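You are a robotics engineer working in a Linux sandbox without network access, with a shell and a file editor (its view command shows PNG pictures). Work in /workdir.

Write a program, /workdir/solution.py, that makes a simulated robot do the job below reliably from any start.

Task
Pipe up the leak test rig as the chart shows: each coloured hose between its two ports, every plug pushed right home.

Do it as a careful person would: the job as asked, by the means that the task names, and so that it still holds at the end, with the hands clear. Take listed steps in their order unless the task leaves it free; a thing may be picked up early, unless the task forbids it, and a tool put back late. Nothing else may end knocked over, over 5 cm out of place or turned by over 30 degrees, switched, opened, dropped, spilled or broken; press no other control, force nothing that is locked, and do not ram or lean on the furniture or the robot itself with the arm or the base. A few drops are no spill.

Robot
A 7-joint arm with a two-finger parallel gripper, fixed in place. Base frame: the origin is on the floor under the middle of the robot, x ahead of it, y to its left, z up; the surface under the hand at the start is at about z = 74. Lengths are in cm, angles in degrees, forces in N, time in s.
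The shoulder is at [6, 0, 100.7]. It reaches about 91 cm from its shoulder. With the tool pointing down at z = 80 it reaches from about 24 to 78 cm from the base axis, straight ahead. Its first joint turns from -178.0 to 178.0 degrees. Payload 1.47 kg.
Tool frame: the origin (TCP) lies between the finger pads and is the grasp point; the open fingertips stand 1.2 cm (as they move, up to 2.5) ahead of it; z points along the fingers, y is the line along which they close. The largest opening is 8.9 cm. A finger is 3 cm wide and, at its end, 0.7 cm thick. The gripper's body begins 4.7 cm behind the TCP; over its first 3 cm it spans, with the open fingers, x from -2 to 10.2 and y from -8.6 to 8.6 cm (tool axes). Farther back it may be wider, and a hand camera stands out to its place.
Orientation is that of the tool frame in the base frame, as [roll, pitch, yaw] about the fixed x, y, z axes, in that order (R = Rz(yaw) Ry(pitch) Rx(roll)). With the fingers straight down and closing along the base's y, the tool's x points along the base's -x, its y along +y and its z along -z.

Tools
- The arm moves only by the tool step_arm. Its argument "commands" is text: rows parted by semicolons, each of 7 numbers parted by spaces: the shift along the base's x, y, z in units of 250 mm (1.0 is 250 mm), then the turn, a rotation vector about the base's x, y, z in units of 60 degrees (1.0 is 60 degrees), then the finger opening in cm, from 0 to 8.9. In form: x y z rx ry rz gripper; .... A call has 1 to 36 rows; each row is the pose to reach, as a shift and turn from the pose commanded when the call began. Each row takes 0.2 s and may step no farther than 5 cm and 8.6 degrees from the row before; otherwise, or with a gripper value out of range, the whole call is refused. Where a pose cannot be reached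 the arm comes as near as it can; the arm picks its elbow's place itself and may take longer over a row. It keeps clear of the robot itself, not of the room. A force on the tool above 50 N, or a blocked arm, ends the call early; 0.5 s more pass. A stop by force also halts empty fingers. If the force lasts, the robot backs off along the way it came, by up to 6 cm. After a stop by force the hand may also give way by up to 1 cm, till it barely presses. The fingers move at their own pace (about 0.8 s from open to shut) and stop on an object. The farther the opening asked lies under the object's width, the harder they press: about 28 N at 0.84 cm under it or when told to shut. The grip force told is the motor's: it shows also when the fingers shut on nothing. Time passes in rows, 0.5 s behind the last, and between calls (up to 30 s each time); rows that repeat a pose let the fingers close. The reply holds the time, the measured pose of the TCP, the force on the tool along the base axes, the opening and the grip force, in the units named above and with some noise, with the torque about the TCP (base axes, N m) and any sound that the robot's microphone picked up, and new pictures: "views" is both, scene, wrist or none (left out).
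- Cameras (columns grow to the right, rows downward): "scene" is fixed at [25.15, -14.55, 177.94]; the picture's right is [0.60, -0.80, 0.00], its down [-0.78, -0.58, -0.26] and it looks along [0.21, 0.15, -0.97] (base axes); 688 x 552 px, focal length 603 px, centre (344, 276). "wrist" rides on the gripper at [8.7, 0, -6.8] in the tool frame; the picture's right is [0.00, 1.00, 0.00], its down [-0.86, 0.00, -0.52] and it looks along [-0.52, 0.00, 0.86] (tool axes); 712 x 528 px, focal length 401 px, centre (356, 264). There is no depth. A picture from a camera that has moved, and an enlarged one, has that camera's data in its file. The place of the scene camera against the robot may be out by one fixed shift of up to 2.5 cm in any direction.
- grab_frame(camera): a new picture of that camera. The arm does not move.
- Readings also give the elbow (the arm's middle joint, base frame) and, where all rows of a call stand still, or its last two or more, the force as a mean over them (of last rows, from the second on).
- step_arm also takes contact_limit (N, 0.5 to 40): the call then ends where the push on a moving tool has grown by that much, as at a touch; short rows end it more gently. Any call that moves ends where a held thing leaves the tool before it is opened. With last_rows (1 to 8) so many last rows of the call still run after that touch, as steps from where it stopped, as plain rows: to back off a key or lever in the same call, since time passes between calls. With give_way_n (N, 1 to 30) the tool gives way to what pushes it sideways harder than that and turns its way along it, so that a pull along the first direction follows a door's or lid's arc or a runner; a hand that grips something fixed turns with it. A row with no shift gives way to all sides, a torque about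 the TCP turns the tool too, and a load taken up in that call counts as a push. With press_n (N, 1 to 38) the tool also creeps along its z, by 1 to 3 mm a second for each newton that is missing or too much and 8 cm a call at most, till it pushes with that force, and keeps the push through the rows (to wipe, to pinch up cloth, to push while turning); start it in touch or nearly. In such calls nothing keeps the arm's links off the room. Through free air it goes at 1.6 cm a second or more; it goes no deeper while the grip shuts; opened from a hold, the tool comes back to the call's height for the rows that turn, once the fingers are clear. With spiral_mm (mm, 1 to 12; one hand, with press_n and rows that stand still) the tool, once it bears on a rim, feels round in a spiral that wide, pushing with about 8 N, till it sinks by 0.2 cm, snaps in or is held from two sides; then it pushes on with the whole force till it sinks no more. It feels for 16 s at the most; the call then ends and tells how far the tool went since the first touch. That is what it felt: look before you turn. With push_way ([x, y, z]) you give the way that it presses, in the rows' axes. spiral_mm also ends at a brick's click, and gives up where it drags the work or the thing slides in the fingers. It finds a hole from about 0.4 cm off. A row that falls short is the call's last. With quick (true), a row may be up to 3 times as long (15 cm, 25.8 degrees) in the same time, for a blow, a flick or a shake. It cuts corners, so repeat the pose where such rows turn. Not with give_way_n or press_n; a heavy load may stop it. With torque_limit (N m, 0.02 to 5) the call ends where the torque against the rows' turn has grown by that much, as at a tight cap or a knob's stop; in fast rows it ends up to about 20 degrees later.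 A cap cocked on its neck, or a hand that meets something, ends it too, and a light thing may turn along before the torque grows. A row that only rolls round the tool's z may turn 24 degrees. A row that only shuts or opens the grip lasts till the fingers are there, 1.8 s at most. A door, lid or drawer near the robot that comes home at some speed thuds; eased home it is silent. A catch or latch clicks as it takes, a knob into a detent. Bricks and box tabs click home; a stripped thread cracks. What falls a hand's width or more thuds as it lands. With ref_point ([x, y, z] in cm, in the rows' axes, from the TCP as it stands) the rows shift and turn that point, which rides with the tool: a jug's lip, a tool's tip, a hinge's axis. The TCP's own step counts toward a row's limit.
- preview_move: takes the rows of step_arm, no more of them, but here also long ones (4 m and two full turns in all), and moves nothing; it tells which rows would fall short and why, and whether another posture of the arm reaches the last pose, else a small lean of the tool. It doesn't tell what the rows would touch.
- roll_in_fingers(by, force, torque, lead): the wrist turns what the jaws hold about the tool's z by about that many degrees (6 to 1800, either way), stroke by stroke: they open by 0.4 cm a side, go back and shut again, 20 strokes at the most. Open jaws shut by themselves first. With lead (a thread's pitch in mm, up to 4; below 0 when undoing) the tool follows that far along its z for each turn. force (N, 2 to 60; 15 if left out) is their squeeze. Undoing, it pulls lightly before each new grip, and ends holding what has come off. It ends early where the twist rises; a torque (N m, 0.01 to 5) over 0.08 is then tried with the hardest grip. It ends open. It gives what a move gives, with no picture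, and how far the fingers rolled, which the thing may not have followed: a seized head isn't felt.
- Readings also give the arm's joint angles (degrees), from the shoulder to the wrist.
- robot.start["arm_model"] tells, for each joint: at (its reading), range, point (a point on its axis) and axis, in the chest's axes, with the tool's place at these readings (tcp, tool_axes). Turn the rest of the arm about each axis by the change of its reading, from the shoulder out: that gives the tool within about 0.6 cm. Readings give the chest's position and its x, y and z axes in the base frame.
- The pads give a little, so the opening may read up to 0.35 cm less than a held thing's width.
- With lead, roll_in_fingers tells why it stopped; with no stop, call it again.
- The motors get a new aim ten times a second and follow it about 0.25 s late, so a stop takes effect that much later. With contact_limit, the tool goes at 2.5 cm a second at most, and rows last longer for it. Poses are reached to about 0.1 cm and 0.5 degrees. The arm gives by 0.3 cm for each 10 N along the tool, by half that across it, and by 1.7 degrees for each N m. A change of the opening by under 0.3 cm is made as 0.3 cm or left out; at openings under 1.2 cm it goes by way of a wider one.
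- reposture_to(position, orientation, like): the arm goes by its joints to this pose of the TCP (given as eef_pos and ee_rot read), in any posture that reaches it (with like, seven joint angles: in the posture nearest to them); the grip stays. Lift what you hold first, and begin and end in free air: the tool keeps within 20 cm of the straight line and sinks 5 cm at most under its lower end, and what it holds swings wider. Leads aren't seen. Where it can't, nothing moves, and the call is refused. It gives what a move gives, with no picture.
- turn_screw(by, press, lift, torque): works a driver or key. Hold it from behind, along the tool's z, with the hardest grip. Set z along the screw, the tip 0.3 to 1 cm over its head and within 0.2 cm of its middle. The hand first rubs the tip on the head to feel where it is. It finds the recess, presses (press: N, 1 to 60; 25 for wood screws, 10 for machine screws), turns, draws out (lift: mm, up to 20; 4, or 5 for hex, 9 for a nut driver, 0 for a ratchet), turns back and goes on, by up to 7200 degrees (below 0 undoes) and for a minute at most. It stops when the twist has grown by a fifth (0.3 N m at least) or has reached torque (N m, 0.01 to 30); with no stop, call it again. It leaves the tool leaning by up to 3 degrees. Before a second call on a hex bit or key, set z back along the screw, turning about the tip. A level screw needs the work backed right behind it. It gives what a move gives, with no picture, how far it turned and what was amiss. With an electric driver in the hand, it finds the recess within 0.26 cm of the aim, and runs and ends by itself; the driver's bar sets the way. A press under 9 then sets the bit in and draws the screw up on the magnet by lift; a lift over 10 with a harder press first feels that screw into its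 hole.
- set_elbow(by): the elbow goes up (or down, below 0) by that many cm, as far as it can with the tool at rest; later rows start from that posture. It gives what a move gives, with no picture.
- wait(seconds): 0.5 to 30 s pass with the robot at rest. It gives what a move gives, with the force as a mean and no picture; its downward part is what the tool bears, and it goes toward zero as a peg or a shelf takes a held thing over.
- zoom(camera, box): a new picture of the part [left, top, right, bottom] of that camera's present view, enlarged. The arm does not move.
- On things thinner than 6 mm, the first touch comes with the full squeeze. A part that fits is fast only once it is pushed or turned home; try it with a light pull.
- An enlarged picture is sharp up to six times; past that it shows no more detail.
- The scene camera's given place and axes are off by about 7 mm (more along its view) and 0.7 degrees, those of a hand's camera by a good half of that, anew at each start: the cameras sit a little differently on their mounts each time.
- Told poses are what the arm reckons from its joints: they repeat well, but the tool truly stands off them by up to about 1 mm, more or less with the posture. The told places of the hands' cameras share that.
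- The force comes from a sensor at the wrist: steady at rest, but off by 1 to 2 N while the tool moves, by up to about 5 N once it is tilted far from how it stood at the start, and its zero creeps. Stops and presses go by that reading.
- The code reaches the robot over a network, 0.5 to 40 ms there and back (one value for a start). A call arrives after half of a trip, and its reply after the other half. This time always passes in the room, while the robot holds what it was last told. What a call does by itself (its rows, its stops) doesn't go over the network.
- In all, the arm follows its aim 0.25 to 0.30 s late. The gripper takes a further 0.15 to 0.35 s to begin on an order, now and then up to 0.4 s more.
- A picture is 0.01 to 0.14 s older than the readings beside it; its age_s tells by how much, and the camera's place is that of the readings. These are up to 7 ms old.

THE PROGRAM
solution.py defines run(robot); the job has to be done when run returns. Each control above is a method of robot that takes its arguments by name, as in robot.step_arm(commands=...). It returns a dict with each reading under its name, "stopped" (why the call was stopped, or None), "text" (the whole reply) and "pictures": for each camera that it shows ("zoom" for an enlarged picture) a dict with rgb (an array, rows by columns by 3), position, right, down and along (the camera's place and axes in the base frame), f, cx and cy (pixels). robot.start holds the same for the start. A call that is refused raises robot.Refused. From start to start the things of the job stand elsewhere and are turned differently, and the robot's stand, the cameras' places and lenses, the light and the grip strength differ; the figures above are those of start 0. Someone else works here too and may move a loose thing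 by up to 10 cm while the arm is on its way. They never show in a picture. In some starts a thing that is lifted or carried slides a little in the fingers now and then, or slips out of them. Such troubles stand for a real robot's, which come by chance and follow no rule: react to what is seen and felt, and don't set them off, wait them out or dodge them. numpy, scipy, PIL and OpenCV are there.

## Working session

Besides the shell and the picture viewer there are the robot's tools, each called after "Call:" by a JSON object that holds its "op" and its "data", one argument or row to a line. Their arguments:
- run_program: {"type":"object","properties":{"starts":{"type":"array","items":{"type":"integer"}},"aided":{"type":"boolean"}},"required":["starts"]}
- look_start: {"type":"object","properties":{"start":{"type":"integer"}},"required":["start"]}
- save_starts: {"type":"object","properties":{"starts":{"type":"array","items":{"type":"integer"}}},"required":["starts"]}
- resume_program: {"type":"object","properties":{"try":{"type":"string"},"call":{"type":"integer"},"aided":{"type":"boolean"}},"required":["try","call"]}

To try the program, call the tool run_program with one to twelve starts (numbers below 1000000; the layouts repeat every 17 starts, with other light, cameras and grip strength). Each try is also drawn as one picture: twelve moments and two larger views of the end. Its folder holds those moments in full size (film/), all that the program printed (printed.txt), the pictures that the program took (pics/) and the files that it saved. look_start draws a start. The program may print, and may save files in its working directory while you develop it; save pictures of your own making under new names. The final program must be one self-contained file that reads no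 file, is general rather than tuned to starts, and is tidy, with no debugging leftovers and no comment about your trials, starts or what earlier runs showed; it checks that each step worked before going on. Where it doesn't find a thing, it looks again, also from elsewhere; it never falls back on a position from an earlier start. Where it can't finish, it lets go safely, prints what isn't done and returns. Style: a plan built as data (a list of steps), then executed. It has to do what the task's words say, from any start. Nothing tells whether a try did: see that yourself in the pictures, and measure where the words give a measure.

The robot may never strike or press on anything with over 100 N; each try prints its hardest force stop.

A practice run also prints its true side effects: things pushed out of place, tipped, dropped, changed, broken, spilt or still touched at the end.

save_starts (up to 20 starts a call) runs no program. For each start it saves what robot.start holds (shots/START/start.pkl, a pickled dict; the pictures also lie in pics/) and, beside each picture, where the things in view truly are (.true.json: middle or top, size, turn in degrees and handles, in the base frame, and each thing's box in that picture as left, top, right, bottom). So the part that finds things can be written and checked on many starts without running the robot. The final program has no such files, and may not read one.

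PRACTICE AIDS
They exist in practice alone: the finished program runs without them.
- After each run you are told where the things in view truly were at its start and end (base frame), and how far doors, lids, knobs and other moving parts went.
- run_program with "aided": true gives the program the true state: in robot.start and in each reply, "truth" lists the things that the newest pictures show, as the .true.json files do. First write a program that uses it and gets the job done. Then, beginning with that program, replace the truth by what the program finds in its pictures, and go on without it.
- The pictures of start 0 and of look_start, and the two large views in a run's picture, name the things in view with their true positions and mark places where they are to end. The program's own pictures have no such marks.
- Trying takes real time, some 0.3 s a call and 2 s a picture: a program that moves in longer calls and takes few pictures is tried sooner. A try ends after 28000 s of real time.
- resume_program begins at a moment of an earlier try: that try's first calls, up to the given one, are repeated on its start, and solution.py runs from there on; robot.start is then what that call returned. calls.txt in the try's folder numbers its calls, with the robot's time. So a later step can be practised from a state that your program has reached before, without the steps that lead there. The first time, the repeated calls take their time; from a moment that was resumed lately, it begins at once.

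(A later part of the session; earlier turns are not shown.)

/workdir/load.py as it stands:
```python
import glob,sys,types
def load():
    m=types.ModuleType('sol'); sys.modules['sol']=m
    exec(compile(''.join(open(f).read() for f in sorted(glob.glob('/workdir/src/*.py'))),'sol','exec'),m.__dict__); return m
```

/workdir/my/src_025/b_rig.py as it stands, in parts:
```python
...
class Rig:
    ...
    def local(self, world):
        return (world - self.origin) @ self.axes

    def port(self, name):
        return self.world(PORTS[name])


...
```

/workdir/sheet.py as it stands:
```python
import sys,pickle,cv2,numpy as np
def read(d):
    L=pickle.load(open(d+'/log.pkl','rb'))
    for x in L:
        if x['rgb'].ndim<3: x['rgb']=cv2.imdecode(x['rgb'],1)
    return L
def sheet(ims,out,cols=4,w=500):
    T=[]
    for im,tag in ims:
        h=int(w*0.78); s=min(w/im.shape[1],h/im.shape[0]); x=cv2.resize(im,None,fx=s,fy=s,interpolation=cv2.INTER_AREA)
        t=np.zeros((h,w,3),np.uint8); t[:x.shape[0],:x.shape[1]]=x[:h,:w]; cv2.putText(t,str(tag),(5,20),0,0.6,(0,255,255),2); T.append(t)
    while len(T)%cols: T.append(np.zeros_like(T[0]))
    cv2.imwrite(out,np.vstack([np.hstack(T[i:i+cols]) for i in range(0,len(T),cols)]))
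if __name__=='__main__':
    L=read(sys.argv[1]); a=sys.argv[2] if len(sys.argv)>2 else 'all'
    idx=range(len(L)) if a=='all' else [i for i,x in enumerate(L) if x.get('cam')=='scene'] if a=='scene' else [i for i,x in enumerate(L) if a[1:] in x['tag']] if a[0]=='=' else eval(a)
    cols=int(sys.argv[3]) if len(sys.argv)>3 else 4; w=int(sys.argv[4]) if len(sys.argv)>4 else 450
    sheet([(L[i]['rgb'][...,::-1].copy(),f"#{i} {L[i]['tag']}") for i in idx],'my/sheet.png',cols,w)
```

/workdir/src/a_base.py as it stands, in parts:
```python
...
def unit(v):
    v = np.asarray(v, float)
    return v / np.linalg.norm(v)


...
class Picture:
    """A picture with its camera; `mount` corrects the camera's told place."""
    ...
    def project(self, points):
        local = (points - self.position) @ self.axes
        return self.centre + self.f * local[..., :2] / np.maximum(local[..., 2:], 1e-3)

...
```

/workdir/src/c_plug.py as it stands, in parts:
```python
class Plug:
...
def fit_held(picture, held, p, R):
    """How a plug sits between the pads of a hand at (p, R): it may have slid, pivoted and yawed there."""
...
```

```bash
cd /workdir; for s in 0 6 8 15; do echo == $s; awk '/^> pick/{p=$0} /^   [0-9]+ step/{a=b;b=c;c=$0} /^! pick (the plug slipped|the fingers)/{print p; print a; print b; print c; print $0}' runs/026_start$s/trace.txt | sed -e "s/ M \[[^]]*\]//" -e 's/ q \[[^]]*\]//' -e "s/{'contact_limit': 6}//" | cut -c1-150 | head -45; done
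```

```text
== 0
> pick angle105 roll-10 skew0 op3.0 sh0.0 cost8.1 [-15.4 -16.0 0.9]
   375 step_a 6  492.3 [39.07, 13.56, 77.25] [169, 16, 96] F [-1.7, -0.1, 1.7] op 2.95 stopped in row 6: the force on the tool changed by as much as w
   376 step_a 1  493.4 [39.14, 13.61, 77.47] [169, 16, 96] F [-1.5, 0.3, 5.5] op 1.36  
   377 step_a 4  494.3 [38.36, 13.46, 81.02] [169, 16, 96] F [-0.5, 0.1, 0.2] op 0.0 stopped in row 3: the held thing left the tool; the commanded pos
! pick the plug slipped out
> pick angle75 roll0 skew22 op3.0 sh1.0 cost9.9 [-15.6 -16.0 1.0]
   417 step_a 1  542.6 [39.2, 13.54, 79.06] [-180, -14, 120] F [-0.3, -0.9, 0.0] op 2.95  
   418 step_a 5  544.2 [39.11, 13.48, 77.57] [180, -14, 120] F [-1.1, -0.9, 1.9] op 2.95 stopped in row 5: the force on the tool changed by as much as
   419 step_a 1  546.5 [39.62, 13.54, 78.18] [180, -14, 120] F [-0.1, -0.6, 1.1] op 0.0 stopped in row 1: the held thing left the tool; the commanded 
! pick the fingers did not shut on the plug alone
> pick angle120 roll-10 skew0 op3.0 sh1.0 cost9.4 [-15.7 -15.9 0.8]
   459 step_a 1  603.5 [38.65, 15.67, 78.96] [168, 29, 91] F [-0.5, -0.1, 0.3] op 2.95  
   460 step_a 5  605.2 [38.85, 15.71, 77.21] [169, 29, 92] F [-0.6, -0.2, 0.8] op 2.95 stopped in row 5: the force on the tool changed by as much as w
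   461 step_a 1  606.5 [38.86, 15.79, 77.32] [169, 29, 92] F [-1.0, 1.2, 3.4] op 0.0  
! pick the fingers did not shut on the plug alone
> pick angle30 roll-30 skew0 op3.0 sh0.0 cost12.1 [0.8 -14.6 2.0]
   1032 step_a 1  1381.7 [39.83, -4.49, 80.43] [160, -4, 177] F [-0.8, -0.6, -0.5] op 3.0  
   1033 step_a 6  1383.5 [40.63, -4.05, 78.6] [159, -4, 177] F [-0.7, -0.7, -0.3] op 3.0  
   1034 step_a 1  1389.0 [40.62, -4.06, 78.61] [159, -4, 178] F [-1.3, -0.7, 0.3] op 1.76  
! pick the fingers did not shut on the plug alone
== 6
> pick angle120 roll0 skew0 op3.0 sh0.0 cost8.7 [-1.8 -15.9 1.1]
   72 step_a 1  108.2 [34.69, -6.43, 79.02] [180, 30, -85] F [0.1, 0.2, -0.2] op 2.96  
   73 step_a 5  109.7 [34.72, -6.45, 77.72] [180, 30, -85] F [-0.4, 0.0, 0.7] op 2.96 stopped in row 5: the force on the tool changed by as much as wa
   74 step_a 1  111.0 [34.81, -6.63, 78.0] [180, 30, -85] F [-1.0, -1.7, 7.0] op 0.0  
! pick the fingers did not shut on the plug alone
> pick angle120 roll0 skew0 op3.0 sh0.0 cost13.0 [-1.9 -16.0 1.1]
   93 step_a 6  136.5 [34.6, -6.45, 77.72] [180, 31, -83] F [-0.3, 0.3, 0.5] op 2.99 stopped in row 6: the force on the tool changed by as much as was
   94 step_a 1  137.6 [34.62, -6.46, 77.77] [180, 31, -83] F [0.0, 0.3, 1.4] op 1.16  
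   95 step_a 4  138.4 [34.52, -6.39, 80.89] [180, 31, -83] F [-0.5, 0.5, -0.3] op 0.0 stopped in row 2: the held thing left the tool; the commanded po
! pick the plug slipped out
> pick angle105 roll20 skew0 op2.3 sh0.0 cost5.6 [12.2 -16.2 1.0]
   321 step_a 5  435.1 [33.68, -20.15, 77.23] [-159, 16, -64] F [-0.4, 0.7, 0.6] op 2.24 stopped in row 5: the force on the tool changed by as much as
   322 step_a 1  436.4 [33.68, -20.14, 77.22] [-159, 16, -64] F [-0.4, 0.6, -0.3] op 1.48  
   323 step_a 4  437.7 [31.1, -21.19, 84.7] [-159, 16, -64] F [-0.2, 0.4, -0.6] op 0.0 stopped in row 4: the held thing left the tool; the commanded p
! pick the plug slipped out
> pick angle105 roll10 skew0 op3.0 sh1.0 cost9.8 [13.7 -16.1 0.8]
   382 step_a 1  523.4 [34.13, -22.38, 78.76] [-169, 14, -67] F [0.0, 0.8, -0.5] op 3.04  
   383 step_a 5  525.0 [34.49, -22.39, 77.22] [-170, 14, -67] F [-0.6, 0.8, 0.4] op 3.04 stopped in row 5: the force on the tool changed by as much as
   384 step_a 1  526.4 [34.58, -22.72, 77.72] [-170, 13, -67] F [-1.7, -1.4, 9.9] op 0.0  
! pick the fingers did not shut on the plug alone
> pick angle120 roll20 skew12 op3.0 sh0.0 cost6.5 [13.8 -16.2 1.0]
   404 step_a 1  554.9 [33.72, -22.39, 79.08] [-158, 24, -48] F [0.1, 0.9, -0.3] op 2.96  
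   405 step_a 6  556.6 [34.21, -22.06, 77.41] [-158, 24, -48] F [0.2, 1.4, 0.8] op 2.96 stopped in row 6: the force on the tool changed by as much as 
   406 step_a 1  558.5 [34.21, -22.37, 77.83] [-158, 24, -48] F [0.1, 1.0, 0.1] op 0.0 stopped in row 1: the held thing left the tool; the commanded p
! pick the fingers did not shut on the plug alone
> pick angle75 roll10 skew0 op3.0 sh0.0 cost2.9 [-33.2 -11.0 0.9]
   677 step_a 5  918.6 [40.52, 26.28, 77.08] [-170, -15, 173] F [0.7, 0.1, 1.2] op 2.96 stopped in row 5: the force on the tool changed by as much as 
   678 step_a 1  919.7 [40.51, 26.28, 77.07] [-170, -15, 173] F [0.6, 0.9, 0.1] op 1.48  
   679 step_a 4  921.2 [40.58, 27.71, 84.95] [-170, -15, 173] F [0.6, 0.9, 0.2] op 0.0 stopped in row 4: the held thing left the tool; the commanded p
! pick the plug slipped out
> pick angle105 roll0 skew0 op3.0 sh0.0 cost2.4 [-33.4 -11.4 0.9]
   696 step_a 6  947.0 [38.68, 26.15, 76.88] [180, 14, 171] F [0.4, 0.3, -0.3] op 2.99  
   697 step_a 1  948.3 [38.72, 26.18, 76.89] [-180, 13, 171] F [0.9, 1.1, -0.1] op 1.48  
   698 step_a 4  949.8 [38.68, 26.18, 84.88] [180, 13, 171] F [1.2, 0.9, 0.1] op 0.0 stopped in row 4: the held thing left the tool; the commanded pos
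! pick the plug slipped out
== 8
> pick angle30 roll15 skew0 op3.0 sh0.0 cost4.9 [-12.7 -9.3 5.2]
   852 step_a 1  1057.3 [32.08, 45.12, 83.67] [-172, 11, -76] F [-0.5, -0.5, 0.3] op 2.95  
   853 step_a 5  1058.8 [32.19, 45.94, 82.08] [-171, 11, -76] F [-0.6, -0.8, 2.6] op 3.0  
   854 step_a 1  1060.2 [32.2, 45.83, 81.98] [-171, 11, -76] F [0.1, -0.7, 0.1] op 0.85  
! pick the fingers did not shut on the plug alone
> pick angle42 roll32 skew0 op3.0 sh0.0 cost6.0 [-13.3 -17.1 1.0]
   885 step_a 6  1100.8 [27.08, 40.39, 77.52] [-148, -20, 44] F [1.2, -2.3, 4.1] op 3.05  
   886 step_a 1  1101.9 [26.77, 40.38, 77.3] [-147, -19, 44] F [-2.3, -2.1, 2.1] op 1.4  
   887 step_a 4  1103.1 [29.41, 39.56, 81.57] [-148, -19, 44] F [0.2, -0.7, -0.1] op 0.0 stopped in row 3: the held thing left the tool; the commanded
! pick the plug slipped out
== 15
> pick angle75 roll32 skew0 op3.0 sh0.0 cost1.5 [23.7 -7.4 1.4]
   123 step_a 1  154.0 [65.79, 18.27, 78.68] [-148, -7, -158] F [0.9, 0.1, 0.6] op 3.03  
   124 step_a 6  155.8 [66.24, 17.57, 77.54] [-148, -6, -158] F [1.3, -0.5, 1.6] op 3.0 stopped in row 6: the force on the tool changed by as much as 
   125 step_a 1  157.1 [66.21, 17.62, 77.52] [-148, -6, -158] F [1.1, 0.2, 0.6] op 0.0  
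! pick the fingers did not shut on the plug alone
> pick angle42 roll0 skew0 op3.0 sh0.0 cost9.0 [25.9 -17.4 0.8]
   458 step_a 6  581.5 [61.79, 9.07, 76.77] [-180, -47, -114] F [1.1, -1.1, 0.8] op 3.0  
   459 step_a 1  582.8 [61.78, 9.08, 76.8] [-180, -47, -114] F [0.5, -0.9, 1.4] op 1.48  
   460 step_a 4  584.1 [61.82, 9.04, 84.88] [-180, -47, -114] F [1.7, -1.2, 0.7] op 0.0 stopped in row 4: the held thing left the tool; the commanded 
! pick the plug slipped out
> pick angle36 roll0 skew0 op3.0 sh0.0 cost0.7 [18.1 -20.7 0.9]
   1134 step_a 6  1370.7 [55.22, 10.27, 76.69] [180, -52, 176] F [-0.8, -2.3, 0.7] op 3.0  
   1135 step_a 1  1372.3 [55.19, 10.17, 76.7] [180, -53, 176] F [-1.0, -2.0, 1.0] op 1.48  
   1136 step_a 4  1373.6 [55.1, 10.22, 84.61] [180, -52, 176] F [-0.8, -2.0, -0.4] op 0.0 stopped in row 4: the held thing left the tool; the commande
! pick the plug slipped out
```

```bash
cd /workdir; python - <<'EOF'
from sheet import *
L=read('runs/026_start0')
print([(i,x['tag']) for i,x in enumerate(L) if x.get('cam')=='scene'])
EOF
awk '/^> unplug yellow/{n++} n==1{print} /^< locate/{if(n==1)exit}' runs/026_start0/trace.txt | sed -e "s/ M \[[^]]*\]//" -e 's/ q \[[^]]*\]//' | cut -c1-170 | head -40
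```

```text
[(11, '31 /lay_free_end'), (12, '33 /bring'), (14, '58 /connect'), (19, '77 /bring'), (21, '103 /connect'), (26, '124 /lay_free_end'), (27, '126 /bring'), (29, '149 /connect'), (38, '192 /bring'), (40, '218 /connect'), (45, '237 /lay_free_end'), (46, '239 /bring'), (48, '269 /connect'), (51, '282 FAIL unplug'), (56, '303 /lay_free_end'), (57, '305 /bring'), (59, '338 /connect'), (68, '378 FAIL pick'), (77, '420 FAIL pick'), (86, '462 FAIL pick'), (87, '477 /lay_free_end'), (88, '479 /bring'), (92, '508 /connect'), (97, '526 FAIL put_down'), (102, '548 FAIL put_down'), (111, '593 /lay_free_end'), (112, '595 /bring'), (114, '624 /connect'), (119, '645 /bring'), (121, '669 /connect'), (122, '679 /lay_free_end'), (123, '681 /bring'), (125, '704 /connect'), (130, '721 /bring'), (132, '751 /connect'), (141, '790 /lay_free_end'), (142, '792 /bring'), (144, '816 /connect'), (149, '837 /bring'), (151, '862 /connect'), (156, '881 /lay_free_end'), (157, '883 /bring'), (159, '905 /connect'), (162, '923 /lay_free_end'), (163, '925 /bring'), (168, '1019 /connect'), (173, '1035 FAIL pick'), (174, '1038 FAIL put_down'), (179, '1063 /lay_free_end'), (180, '1065 /bring'), (184, '1165 FAIL push_home')]
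> unplug yellow SHUT 0 
   274 repost 1  366.3 [46.89, 9.45, 108.26] [156, -6, -87] F [-0.3, -0.3, -0.2] op 8.83  
   275 repost 1  367.9 [45.66, -5.0, 101.04] [180, 30, -90] F [0.1, -0.3, 0.4] op 8.83  
   276 step_a 1  369.4 [45.64, -4.96, 101.07] [180, 30, -90] F [0.1, -0.3, -0.1] op 2.95  
   277 step_a 5  371.0 [45.78, 2.17, 86.82] [180, 30, -90] F [-0.1, -0.2, 0.1] op 2.95  
   278 step_a 1  371.7 [45.71, 3.86, 83.19] [-180, 30, -90] F [0.3, -0.2, 0.1] op 2.95  
   279 step_a 6 {'contact_limit': 6} 373.5 [45.59, 4.93, 81.35] [180, 30, -90] F [-0.1, -0.2, 0.1] op 2.95  
   280 step_a 1  374.6 [45.65, 4.93, 81.42] [180, 30, -90] F [1.4, -0.5, 1.5] op 1.6  
   281 step_a 8  376.8 [45.63, 4.92, 84.33] [180, 30, -90] F [-0.1, 0.3, -0.6] op 0.4  {'heard': 'pop'}
! unplug the plug slipped out
   282 pic#51 zoom scene
> recover None 
> let_go 
   283 step_a 1  378.2 [45.64, 4.92, 84.34] [180, 30, -90] F [0.0, -0.4, -0.1] op 2.81  
   284 step_a 5 {'contact_limit': 15} 379.7 [45.64, 4.89, 86.87] [180, 30, -90] F [0.0, -0.5, 0.1] op 2.81  
   285 step_a 5  381.3 [45.58, 4.93, 99.01] [180, 30, -90] F [-0.2, -0.3, 0.0] op 2.81  
   286 step_a 1  382.8 [45.59, 4.92, 99.01] [180, 30, -90] F [-0.2, -0.4, -0.4] op 8.88  
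! connect the plug slipped out
> connect yellow SHUT B 
> fetch yellow SHUT None 
> locate yellow None 0 
   287 repost 1  384.4 [47.04, -1.62, 107.9] [180, -10, -80] F [-0.2, -0.2, 0.0] op 8.88  
   288 pic#52 grab_frame wrist
   289 repost 1  386.4 [43.02, 22.27, 105.07] [-180, -52, -80] F [-0.7, 0.1, 0.7] op 8.88  
   290 pic#53 grab_frame wrist
< locate yellow [-12.2 -19.7 1.6] az77 dip34 s1.00 err[0.01 0.10 0.14] yaw82 tilt56/56 | yellow [-15.6 12.8 2.0] az113 dip67 s0.83 err[32.49 3.45 0.53] yaw118 tilt23/56
```

```bash
cd /workdir; python sheet.py runs/026_start0 "[48,59,86,87,88,92,159,162,163]" 3 560; grep -n "pop" runs/026_start*/trace.txt | sed -e "s/ M \[[^]]*\]//" -e 's/ q \[[^]]*\]//' | cut -c1-190
```

```text
runs/026_start0/trace.txt:420:   281 step_a 8  376.8 [45.63, 4.92, 84.33] [180, 30, -90] F [-0.1, 0.3, -0.6] op 0.4  {'heard': 'pop'}
runs/026_start0/trace.txt:701:   473 step_a 8  624.1 [45.77, 8.56, 84.46] [180, 30, 90] F [-0.3, -0.2, -0.6] op 1.48  {'heard': 'pop'}
runs/026_start0/trace.txt:703:   474 step_a 36  631.9 [36.51, 9.42, 116.79] [157, -54, -63] F [-1.0, -0.2, -0.1] op 1.48  {'heard': 'pop, pop'}
runs/026_start0/trace.txt:1007:   676 step_a 8  926.8 [45.05, 5.05, 85.2] [-180, 30, -110] F [-0.4, -0.5, -0.2] op 1.51  {'heard': 'pop'}
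runs/026_start0/trace.txt:1370:   919 step_a 8  1258.6 [45.7, -14.45, 84.38] [180, 30, -90] F [-0.5, -0.6, -0.8] op 1.48  {'heard': 'pop'}
runs/026_start0/trace.txt:1372:   920 step_a 36  1266.3 [36.65, -15.18, 116.79] [-157, -54, 63] F [-0.3, -0.5, -0.9] op 1.48  {'heard': 'pop, pop'}
runs/026_start15/trace.txt:1172:   871 step_a 8  1032.4 [56.63, 21.99, 84.31] [180, 30, -45] F [-0.4, -0.9, -1.3] op 1.48  {'heard': 'pop'}
runs/026_start15/trace.txt:1174:   872 step_a 36  1040.2 [50.4, 14.79, 116.67] [-165, -57, 117] F [-2.1, -2.0, -0.7] op 1.48  {'heard': 'pop, pop'}
runs/026_start15/trace.txt:1445:   1052 step_a 8  1281.2 [58.18, 18.37, 84.31] [180, 30, -105] F [-1.1, -0.3, -0.4] op 1.48  {'heard': 'pop'}
runs/026_start6/trace.txt:186:   114 step_a 8  163.9 [41.55, 5.74, 84.31] [180, 30, -90] F [-0.5, 0.3, -0.6] op 1.48  {'heard': 'pop'}
runs/026_start6/trace.txt:627:   418 step_a 8  577.0 [39.92, -7.17, 84.25] [-180, 30, -110] F [0.2, 1.0, -0.8] op 1.51  {'heard': 'pop'}
runs/026_start6/trace.txt:869:   584 step_a 8  792.4 [40.59, -0.27, 84.26] [-180, 30, -90] F [-0.2, 1.2, -0.2] op 1.48  {'heard': 'pop'}
runs/026_start6/trace.txt:1297:   863 step_a 8  1189.1 [40.01, -23.99, 84.24] [-180, 30, -110] F [0.7, 0.5, -0.8] op 1.48  {'heard': 'pop'}
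runs/026_start6/trace.txt:1515:   1013 step_a 16  1392.6 [32.6, -14.83, 94.93] [156, -35, 124] F [0.5, 0.6, -0.2] op 1.48  {'heard': 'pop'}
runs/026_start6/trace.txt:1706:   1158 step_a 8  1594.7 [49.75, -18.96, 84.67] [-180, 30, -110] F [0.1, 0.7, -0.1] op 1.48  {'heard': 'pop'}
runs/026_start8/trace.txt:911:   626 step_a 8  815.8 [31.98, 47.43, 84.3] [180, 30, -65] F [-0.4, -0.8, -0.6] op 1.48  {'heard': 'pop'}
runs/026_start8/trace.txt:1269:   900 step_a 8  1121.5 [30.43, 50.79, 84.39] [-180, 30, 115] F [-0.2, -0.9, -0.5] op 1.48  {'heard': 'pop'}
runs/026_start8/trace.txt:1604:   1145 step_a 8  1441.6 [30.47, 50.73, 84.32] [-180, 30, 115] F [-0.3, -0.7, -0.5] op 1.48  {'heard': 'pop'}
```

View /workdir/my/sheet.png

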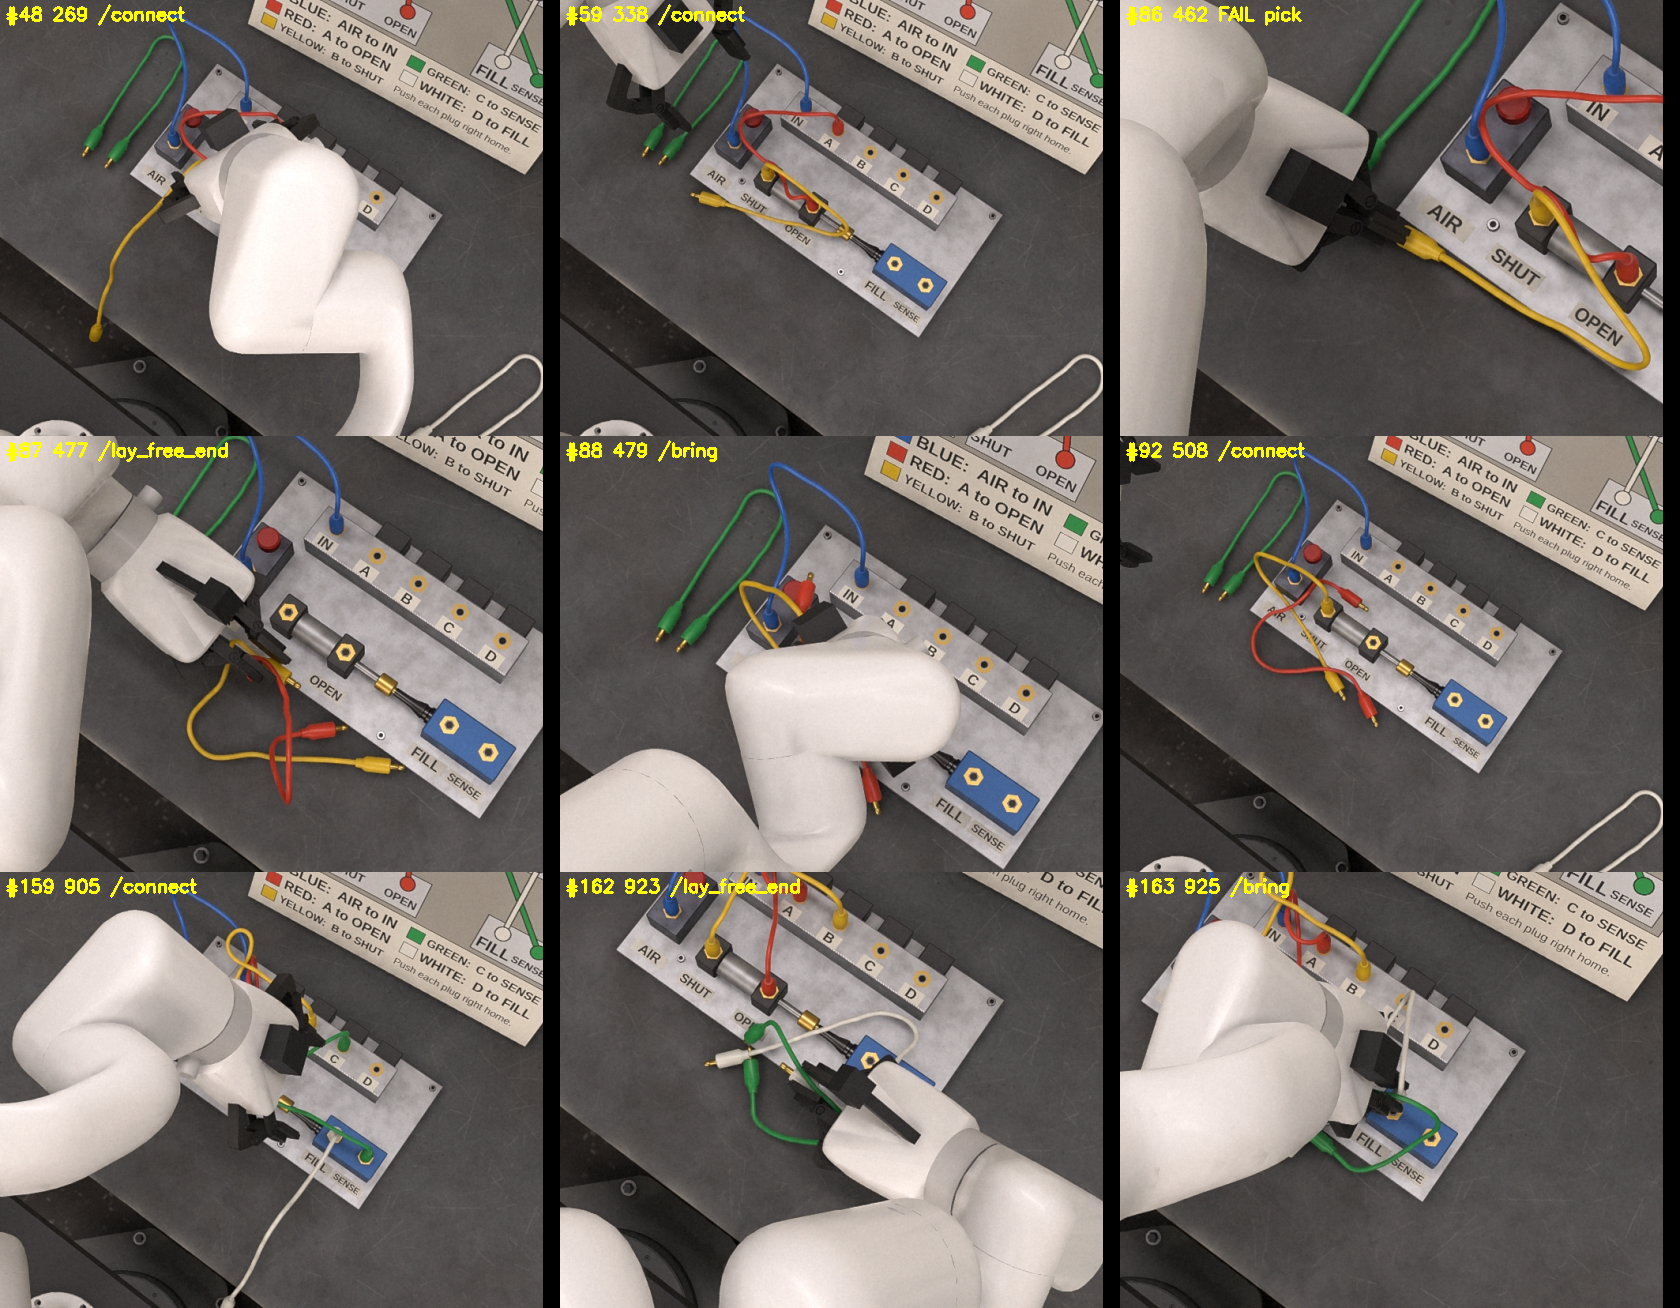

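```bash
cd /workdir; python - <<'EOF'
from sheet import *
ims=[]
for s in (6,8,15):
    L=read(f'runs/026_start{s}')
    idx=[i for i,x in enumerate(L) if 'FAIL locate' in x['tag']]
    print(s,[(i,L[i]['tag']) for i in idx])
    for i in ([idx[0],idx[3]] if s==8 else idx[:1]):
        j=max(k for k in range(i) if L[k].get('cam')=='scene')
        ims+=[(L[k]['rgb'][...,::-1].copy(),f"{s} #{k} {L[k]['tag']}") for k in (j,j+1,j+2)]
sheet(ims,'my/sheet.png',3,560)
EOF
```

```text
6 [(205, '1079 FAIL locate'), (220, '1112 FAIL locate'), (235, '1151 FAIL locate')]
8 [(103, '552 FAIL locate'), (117, '587 FAIL locate'), (129, '619 FAIL locate'), (201, '1052 FAIL locate'), (219, '1098 FAIL locate'), (236, '1138 FAIL locate')]
15 [(121, '791 FAIL locate'), (136, '829 FAIL locate'), (151, '864 FAIL locate')]
```

View /workdir/my/sheet.png

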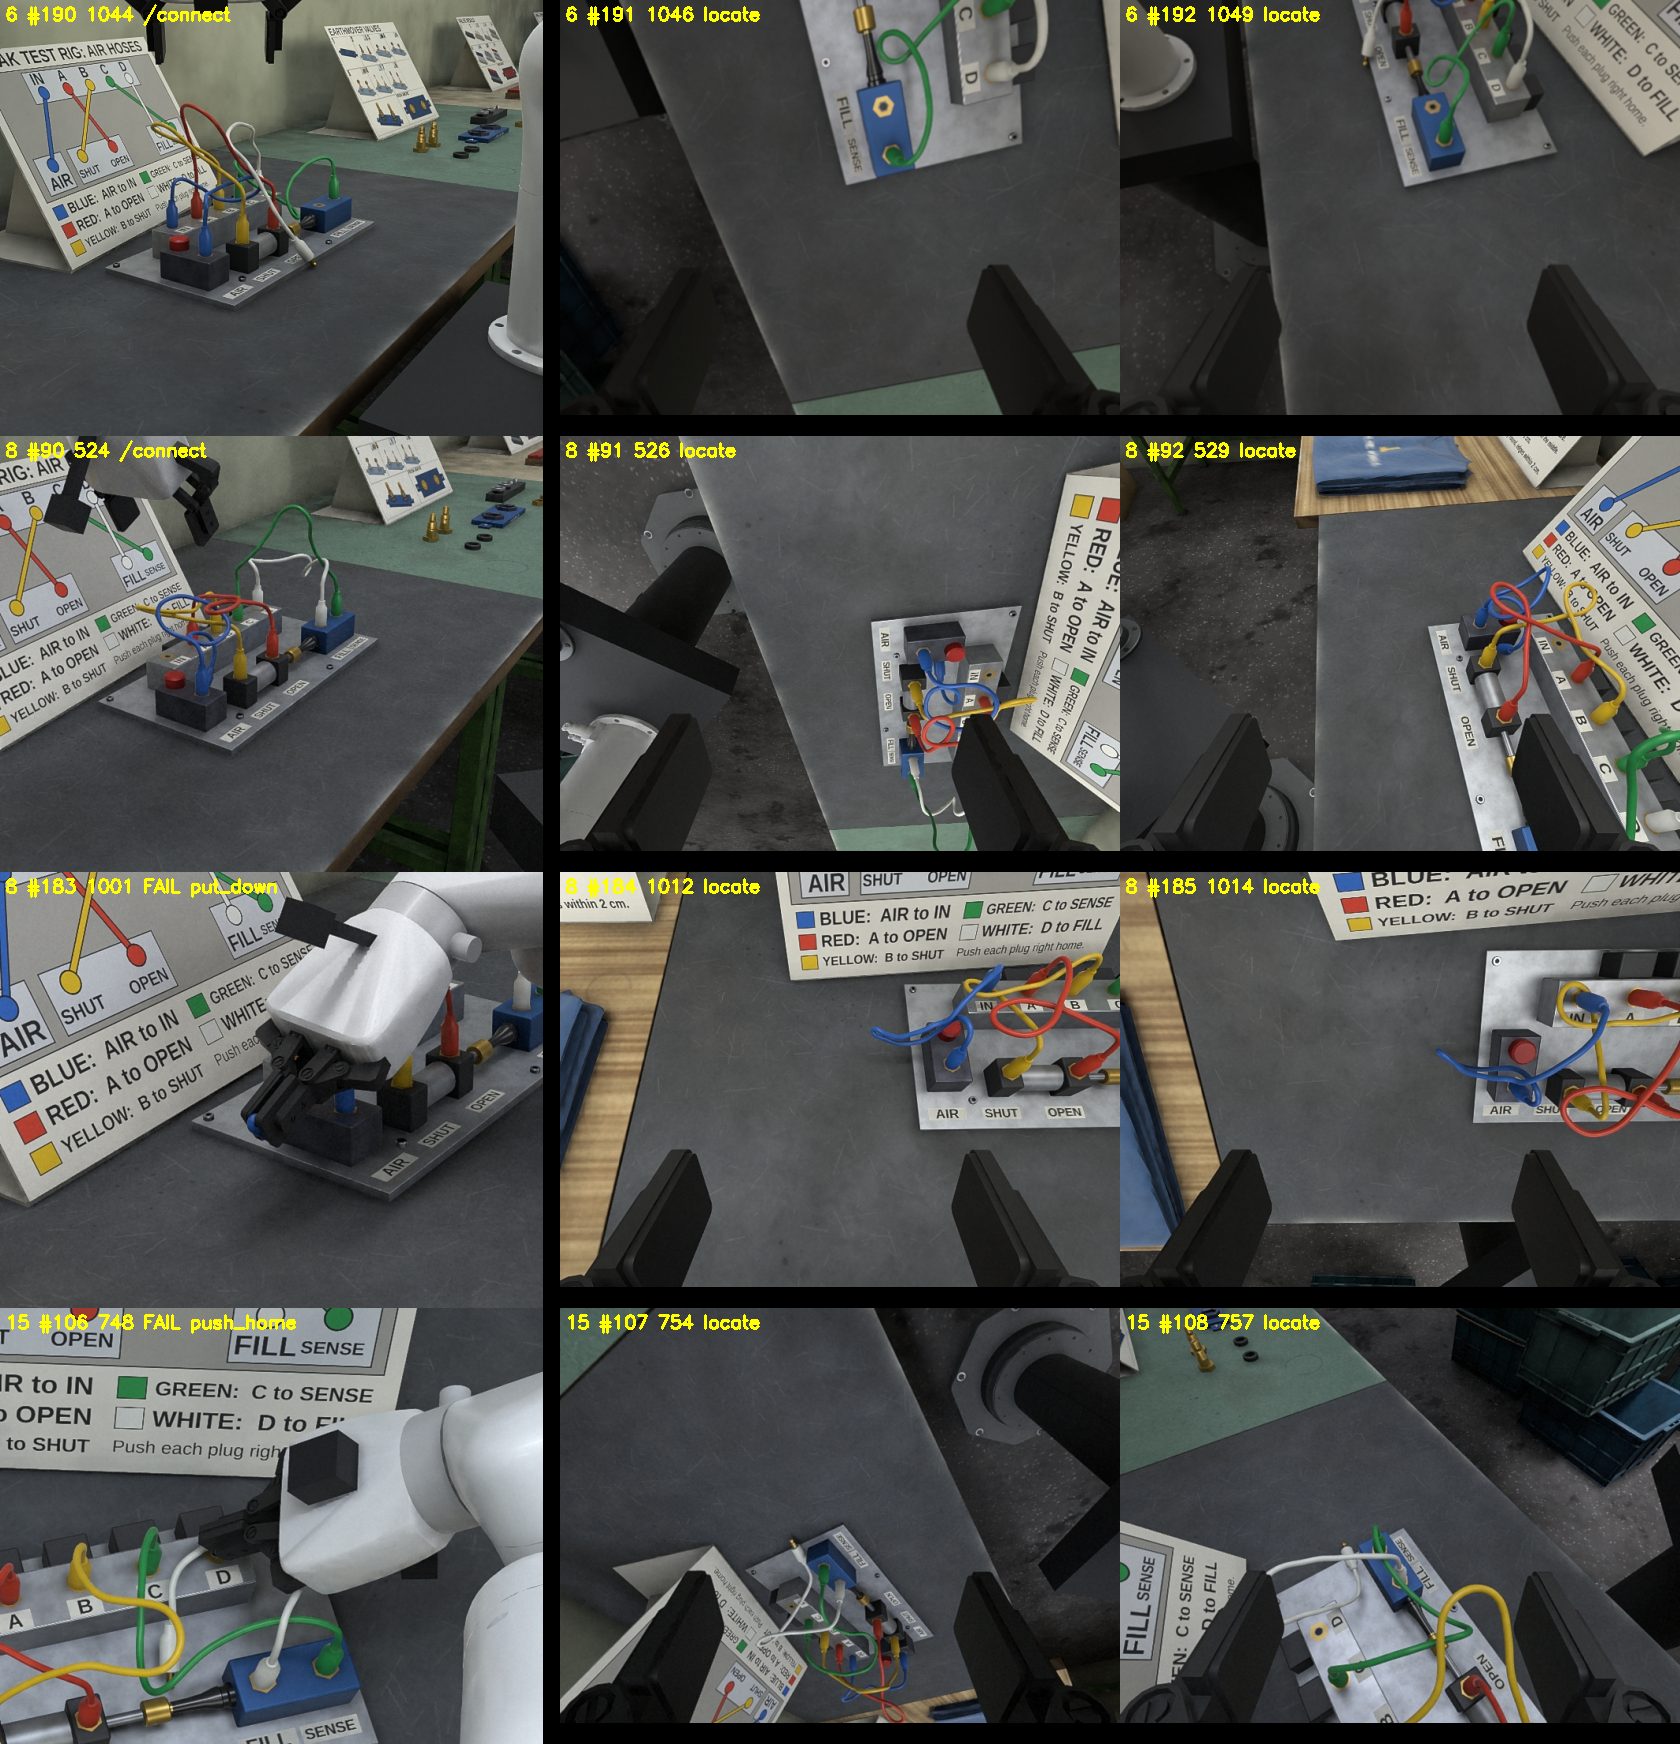

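```bash
cd /workdir; cat > t25.py <<'EOF'
import glob,re,sys,numpy as np
from collections import Counter
rows=[]
for run in sorted(glob.glob(sys.argv[1])):
    try: T=open(run+'/trace.txt').read().split('\n')
    except: continue
    last=None; cur=None
    for l in T:
        m=re.match(r'> lay_free_end (\w+) (\w+) (-?\d+)',l)
        if m: last=(m[1],m[2],int(m[3])); cur=None; continue
        m=re.match(r'> locate (\w+) (\w+)',l)
        if m and last and m[1]==last[0] and m[2]==last[1]: cur=[run[5:],*last,None,[]]; rows.append(cur); last=None; continue
        if cur is None: continue
        m=re.match(r'< locate \w+ \[(.*?)\] az(-?\d+) dip(-?\d+)',l)
        if m and cur[4] is None: cur[4]=[*map(float,m[1].split()),int(m[2]),int(m[3])]
        if l.startswith('! locate') and cur[4] is None: cur[4]=[np.nan]*5
        m=re.match(r'> pick angle(\d+)',l)
        if m: cur[5].append('s' if int(m[1])<50 else 'T')
        if l.startswith('! fetch'): cur[5].append('!')
        if l.startswith('> unplug'): cur[5].append('U'); cur=None
        elif l.startswith('> bring'): cur=None
from load import load; S=load()
def cls(r):
    u,v,w,az,dip=r[4]
    if np.isnan(u): return 'lost'
    if v<-31: return 'hang'
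    if abs(u)<18.5 and v>-12: return 'amid'
    if abs(u)<19.5 and v>-15.3: return 'plate'
    if abs(u)<20 and v>-17.2: return 'edge'+('-flat' if dip<12 else '-dip')
    return 'table'
rows=[r for r in rows if r[4]]
for k in sorted({cls(r) for r in rows}):
    rr=[r for r in rows if cls(r)==k]; print(k,len(rr),dict(Counter(''.join(r[5]) for r in rr)))
for lean in sorted({r[3] for r in rows}): print(lean,dict(Counter(cls(r) for r in rows if r[3]==lean)))
import cv2
im=np.full((700,1400,3),255,np.uint8)
for r in rows:
    u,v,w,az,dip=r[4]
    if np.isnan(u): continue
    s=1 if r[3]<90 else -1; du=(u-S.PORTS[r[2]][0])*s; a=az if s>0 else 180-az
    P=lambda x,y:(int(700+25*x),int(-20*y-20))
    res=''.join(r[5]); col=(0,160,0) if res=='s' else (0,0,255) if 'U' in res else (255,0,0)
    d=np.cos(np.radians(dip))*1.6
    cv2.arrowedLine(im,P(du-d*np.cos(np.radians(a)),v-d*np.sin(np.radians(a))),P(du+d*np.cos(np.radians(a)),v+d*np.sin(np.radians(a))),col,2,tipLength=.2)
for v in(-9.8,-15.5,-31.3): cv2.line(im,P(-28,v),P(28,v),(0,0,0))
cv2.line(im,P(0,0),P(0,-40),(0,0,0)); cv2.imwrite('my/a.png',im)
EOF
python t25.py 'runs/02[3456]_*'
```

```text
amid 1 {'s': 1}
edge-dip 25 {'s': 16, 's!s': 3, 'Ts': 4, 's!s!s!U': 1, 'TTT!TTT!T!U': 1}
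edge-flat 16 {'s': 6, 's!s': 3, '!U': 1, 'T!Ts': 1, 'T!T!T!U': 1, 'TTT!U': 1, 'TT!TT!TT!U': 1, 'T!T!!U': 1, 'Ts': 1}
hang 20 {'s': 14, '!U': 4, 'T!Ts': 1, 'T!TTT!U': 1}
lost 5 {'!!!U': 3, '!!U': 1, '!s!!U': 1}
plate 12 {'s': 9, 's!s!Ts!U': 1, 's!s': 2}
table 24 {'s!s': 4, 's': 17, 's!s!T!U': 1, 'T!s': 1, 'Ts': 1}
-80 {'edge-dip': 1}
-60 {'edge-dip': 1}
-20 {'hang': 2, 'edge-dip': 2, 'edge-flat': 1, 'table': 3}
0 {'hang': 10, 'edge-dip': 8, 'table': 3, 'edge-flat': 7}
20 {'table': 2}
160 {'table': 4, 'edge-dip': 2}
180 {'edge-dip': 4, 'plate': 6, 'table': 6, 'hang': 2, 'edge-flat': 4, 'lost': 3}
200 {'hang': 5, 'edge-dip': 5, 'table': 6, 'edge-flat': 4, 'lost': 1, 'amid': 1, 'plate': 1}
240 {'edge-dip': 2, 'plate': 5, 'lost': 1, 'hang': 1}
```

View /workdir/my/a.png

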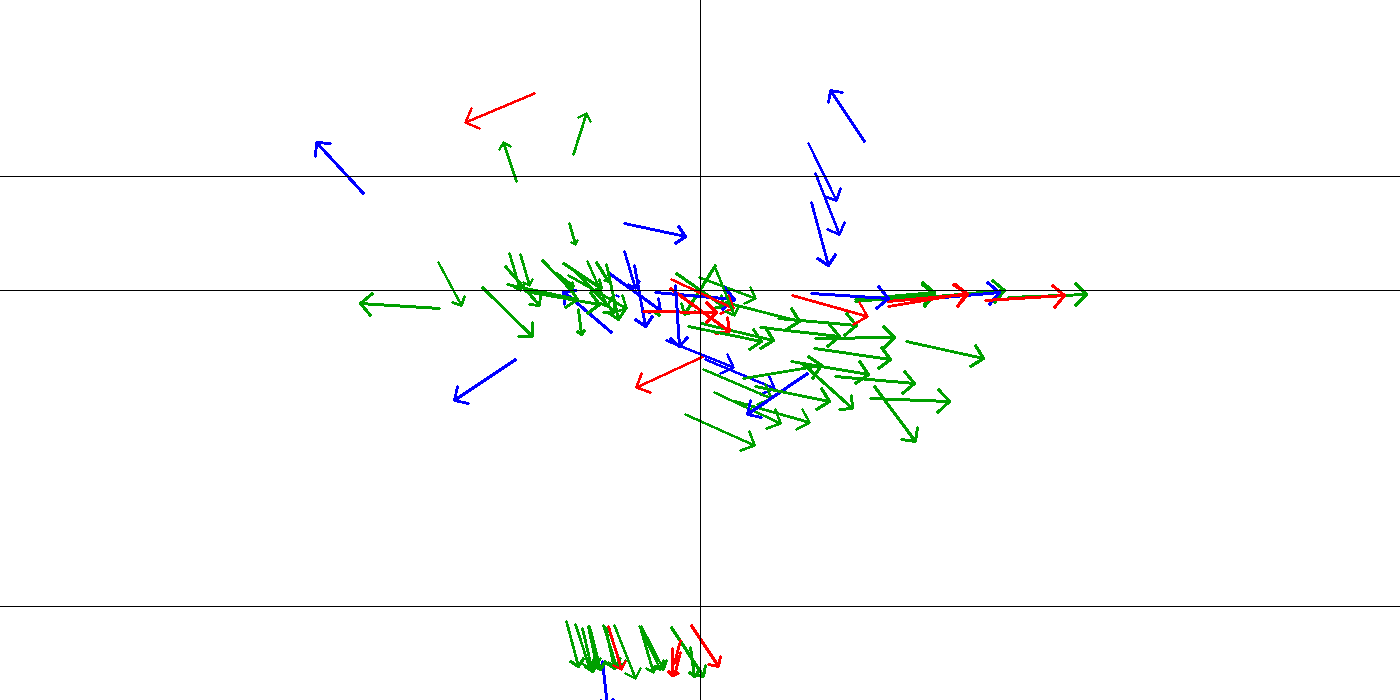

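```bash
cd /workdir; cat t17.py | head -40; cat > t26.py <<'EOF'
import pickle,cv2,numpy as np,sys,re
from sheet import *
from load import load; S=load()
from scipy.spatial.transform import Rotation as Ro
ims=[]
for run in sys.argv[1:]:
    L=read(run); o,r,m=pickle.load(open(run+'/rig.pkl','rb')); T=open(run+'/trace.txt').read().split('\n')
    for i,l in enumerate(T):
        if l.startswith('< measure_hold') and ' s0.00' in l:
            k=int(re.search(r'pic#(\d+)',T[i-1])[1]); mm=re.search(r'held \[(.*?)\] ang([\d.]+)',l); a=np.radians(float(mm[2]))
            d=L[k]; P=S.Picture(d,m); p=np.array(d['eef']); R=Ro.from_euler('xyz',d['rot'],degrees=True).as_matrix()
            col=[x for x in T[:i] if x.startswith('> connect')][-1].split()[2]
            h=S.Plug(col,np.array(mm[1].split(),float),[np.sin(a),0,np.cos(a)]); f=S.fit_held(P,h,p,R)
            t=min([t for t in d['truth'] if t['name']==col+' hose plug'],key=lambda t:np.linalg.norm(t['centre']-p))
            mid,ax=p+R@f.middle,R@f.axis; im=d['rgb'][...,::-1].copy()
            c=S.unit(np.cross(ax,mid-P.position)); F=np.array([ax,c,np.cross(ax,c)])
            for u,v in P.project(mid+S.EDGES[:,:3]@F): cv2.circle(im,(int(u),int(v)),2,(0,0,255),-1)
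            ims.append((im,f"s{f.score:.2f} e{np.linalg.norm(mid-t['centre']):.2f} T{np.degrees(np.arccos(-ax[2])):.0f}/{t['tilt']}"))
sheet(ims,'my/sheet.png',4,420)
EOF
python t26.py runs/026_start{0,8,15}
```

```text
import re,pickle,glob,numpy as np,cv2
from scipy.spatial.transform import Rotation
out=[]
for run in sorted(glob.glob('runs/01[2-9]_*')+glob.glob('runs/02[045]_*')):
    try: L=pickle.load(open(run+'/log.pkl','rb')); o,r,m=pickle.load(open(run+'/rig.pkl','rb'))
    except Exception as e: continue
    T=open(run+'/trace.txt').read().split('\n'); col=None
    for i,l in enumerate(T):
        if l.startswith('> connect'): col=l.split()[2]
        if l.startswith('> measure_hold'):
            g=re.search(r'held \[(.*?)\] ang(\S+)',l); k=re.search(r'pic#(\d+)',T[i+1])
            if not(g and k): continue
            d=L[int(k[1])]
            tt=[t for t in d.get('truth') or [] if t['name']==col+' hose plug']
            if not tt: continue
            p=np.array(d['eef']); R=Rotation.from_euler('xyz',d['rot'],degrees=True).as_matrix()
            mid=np.array(g[1].split(),float); t=min(tt,key=lambda t:np.linalg.norm(t['centre']-p-R@mid))
            if np.linalg.norm(t['centre']-p-R@mid)>2: continue
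            prev=[x for x in L[:int(k[1])] if x['cam']=='wrist' and x['key']=='wrist']
            out.append(dict(run=run[5:],n=int(k[1]),d={a:b for a,b in d.items() if a!='truth'},mount=m,colour=col,p=p,R=R,mid=mid,ang=float(g[2]),true=(t['centre']-p)@R,tilt=t['tilt'],prev=prev[-1]['rgb'],old=T[i+2]))
pickle.dump(out,open('my/held.pkl','wb')); print(len(out)); print(np.bincount([int(x['tilt']) for x in out]))
```

View /workdir/my/sheet.png

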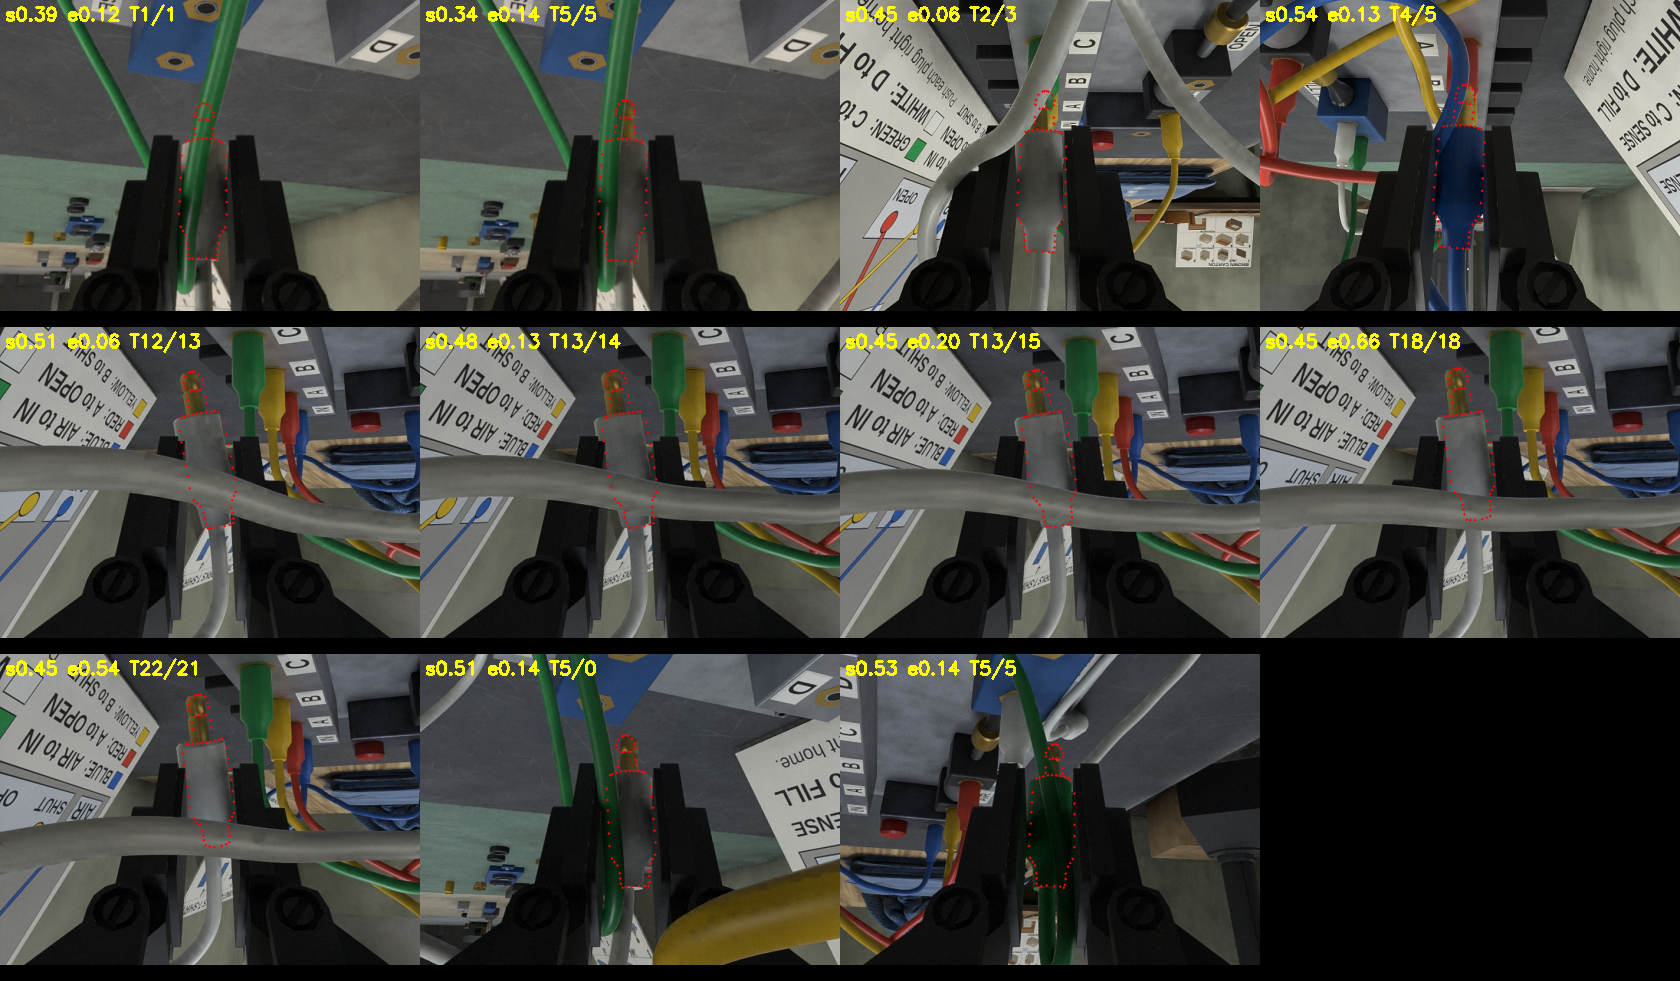

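```bash
cd /workdir; cat > t27.py <<'EOF'
import pickle,cv2,numpy as np,sys,glob,os
from sheet import *
from load import load; S=load()
# dataset: all locate pairs with truth for white
out=[]
for run in sorted(glob.glob('runs/02[23456]_*')):
    if not os.path.exists(run+'/log.pkl'): continue
    L=pickle.load(open(run+'/log.pkl','rb')); o,r,m=pickle.load(open(run+'/rig.pkl','rb')); rig=S.Rig(o,r)
    i=0; seen=[]
    while i<len(L)-1:
        if L[i]['tag'].endswith(' locate') and L[i+1]['tag'].endswith(' locate') and L[i]['cam']=='wrist'==L[i+1]['cam']:
            tt=[[t for t in L[k]['truth'] or [] if t['name']=='white hose plug'] for k in(i,i+1)]
            both=[t for t in tt[0] if any(np.linalg.norm(np.subtract(t['centre'],s['centre']))<.3 for s in tt[1])]
            alls=[t for k in(i,i+1) for t in L[k]['truth'] or [] if t['name'].endswith('hose plug')]
            filled={p for p in S.PORTS for t in alls if np.linalg.norm(t['centre']-rig.port(p)-[0,0,.9])<.5}
            loose=[t for t in both if not any(np.linalg.norm(t['centre']-rig.port(p)-[0,0,.9])<.5 for p in S.PORTS)]
            key=[np.round(t['centre']).tolist() for t in loose]
            if seen.count(key)<(3 if loose else 1):
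                seen.append(key); out.append(dict(run=run[5:],i=i,rig=(o,r,m),pics=[{a:b for a,b in L[k].items() if a!='truth'} for k in(i,i+1)],loose=loose,any=[t for x in tt for t in x],filled=filled))
            i+=2
        else: i+=1
pickle.dump(out,open('my/white.pkl','wb')); print(len(out),sum(len(x['loose']) for x in out))
ims=[]
for x in out:
    rig=S.Rig(*x['rig'][:2])
    for t in x['loose']:
        u,v,w=rig.local(np.array(t['centre']))
        if abs(u)<18.5 and v>-15.8 and len(ims)<32:
            for d in x['pics']:
                P=S.Picture({**d,'rgb':cv2.imdecode(d['rgb'],1)},x['rig'][2]); c=P.project(np.array(t['centre']))
                ims.append((cv2.resize(cv2.getRectSubPix(P.image[...,::-1].clip(0,255).astype(np.uint8),(110,86),tuple(map(float,c))),None,fx=2,fy=2),x['run'][1:3]+x['run'][9:]+f" {x['i']}"))
sheet(ims,'my/sheet.png',8,210)
EOF
python t27.py
```

```text
121 178
```

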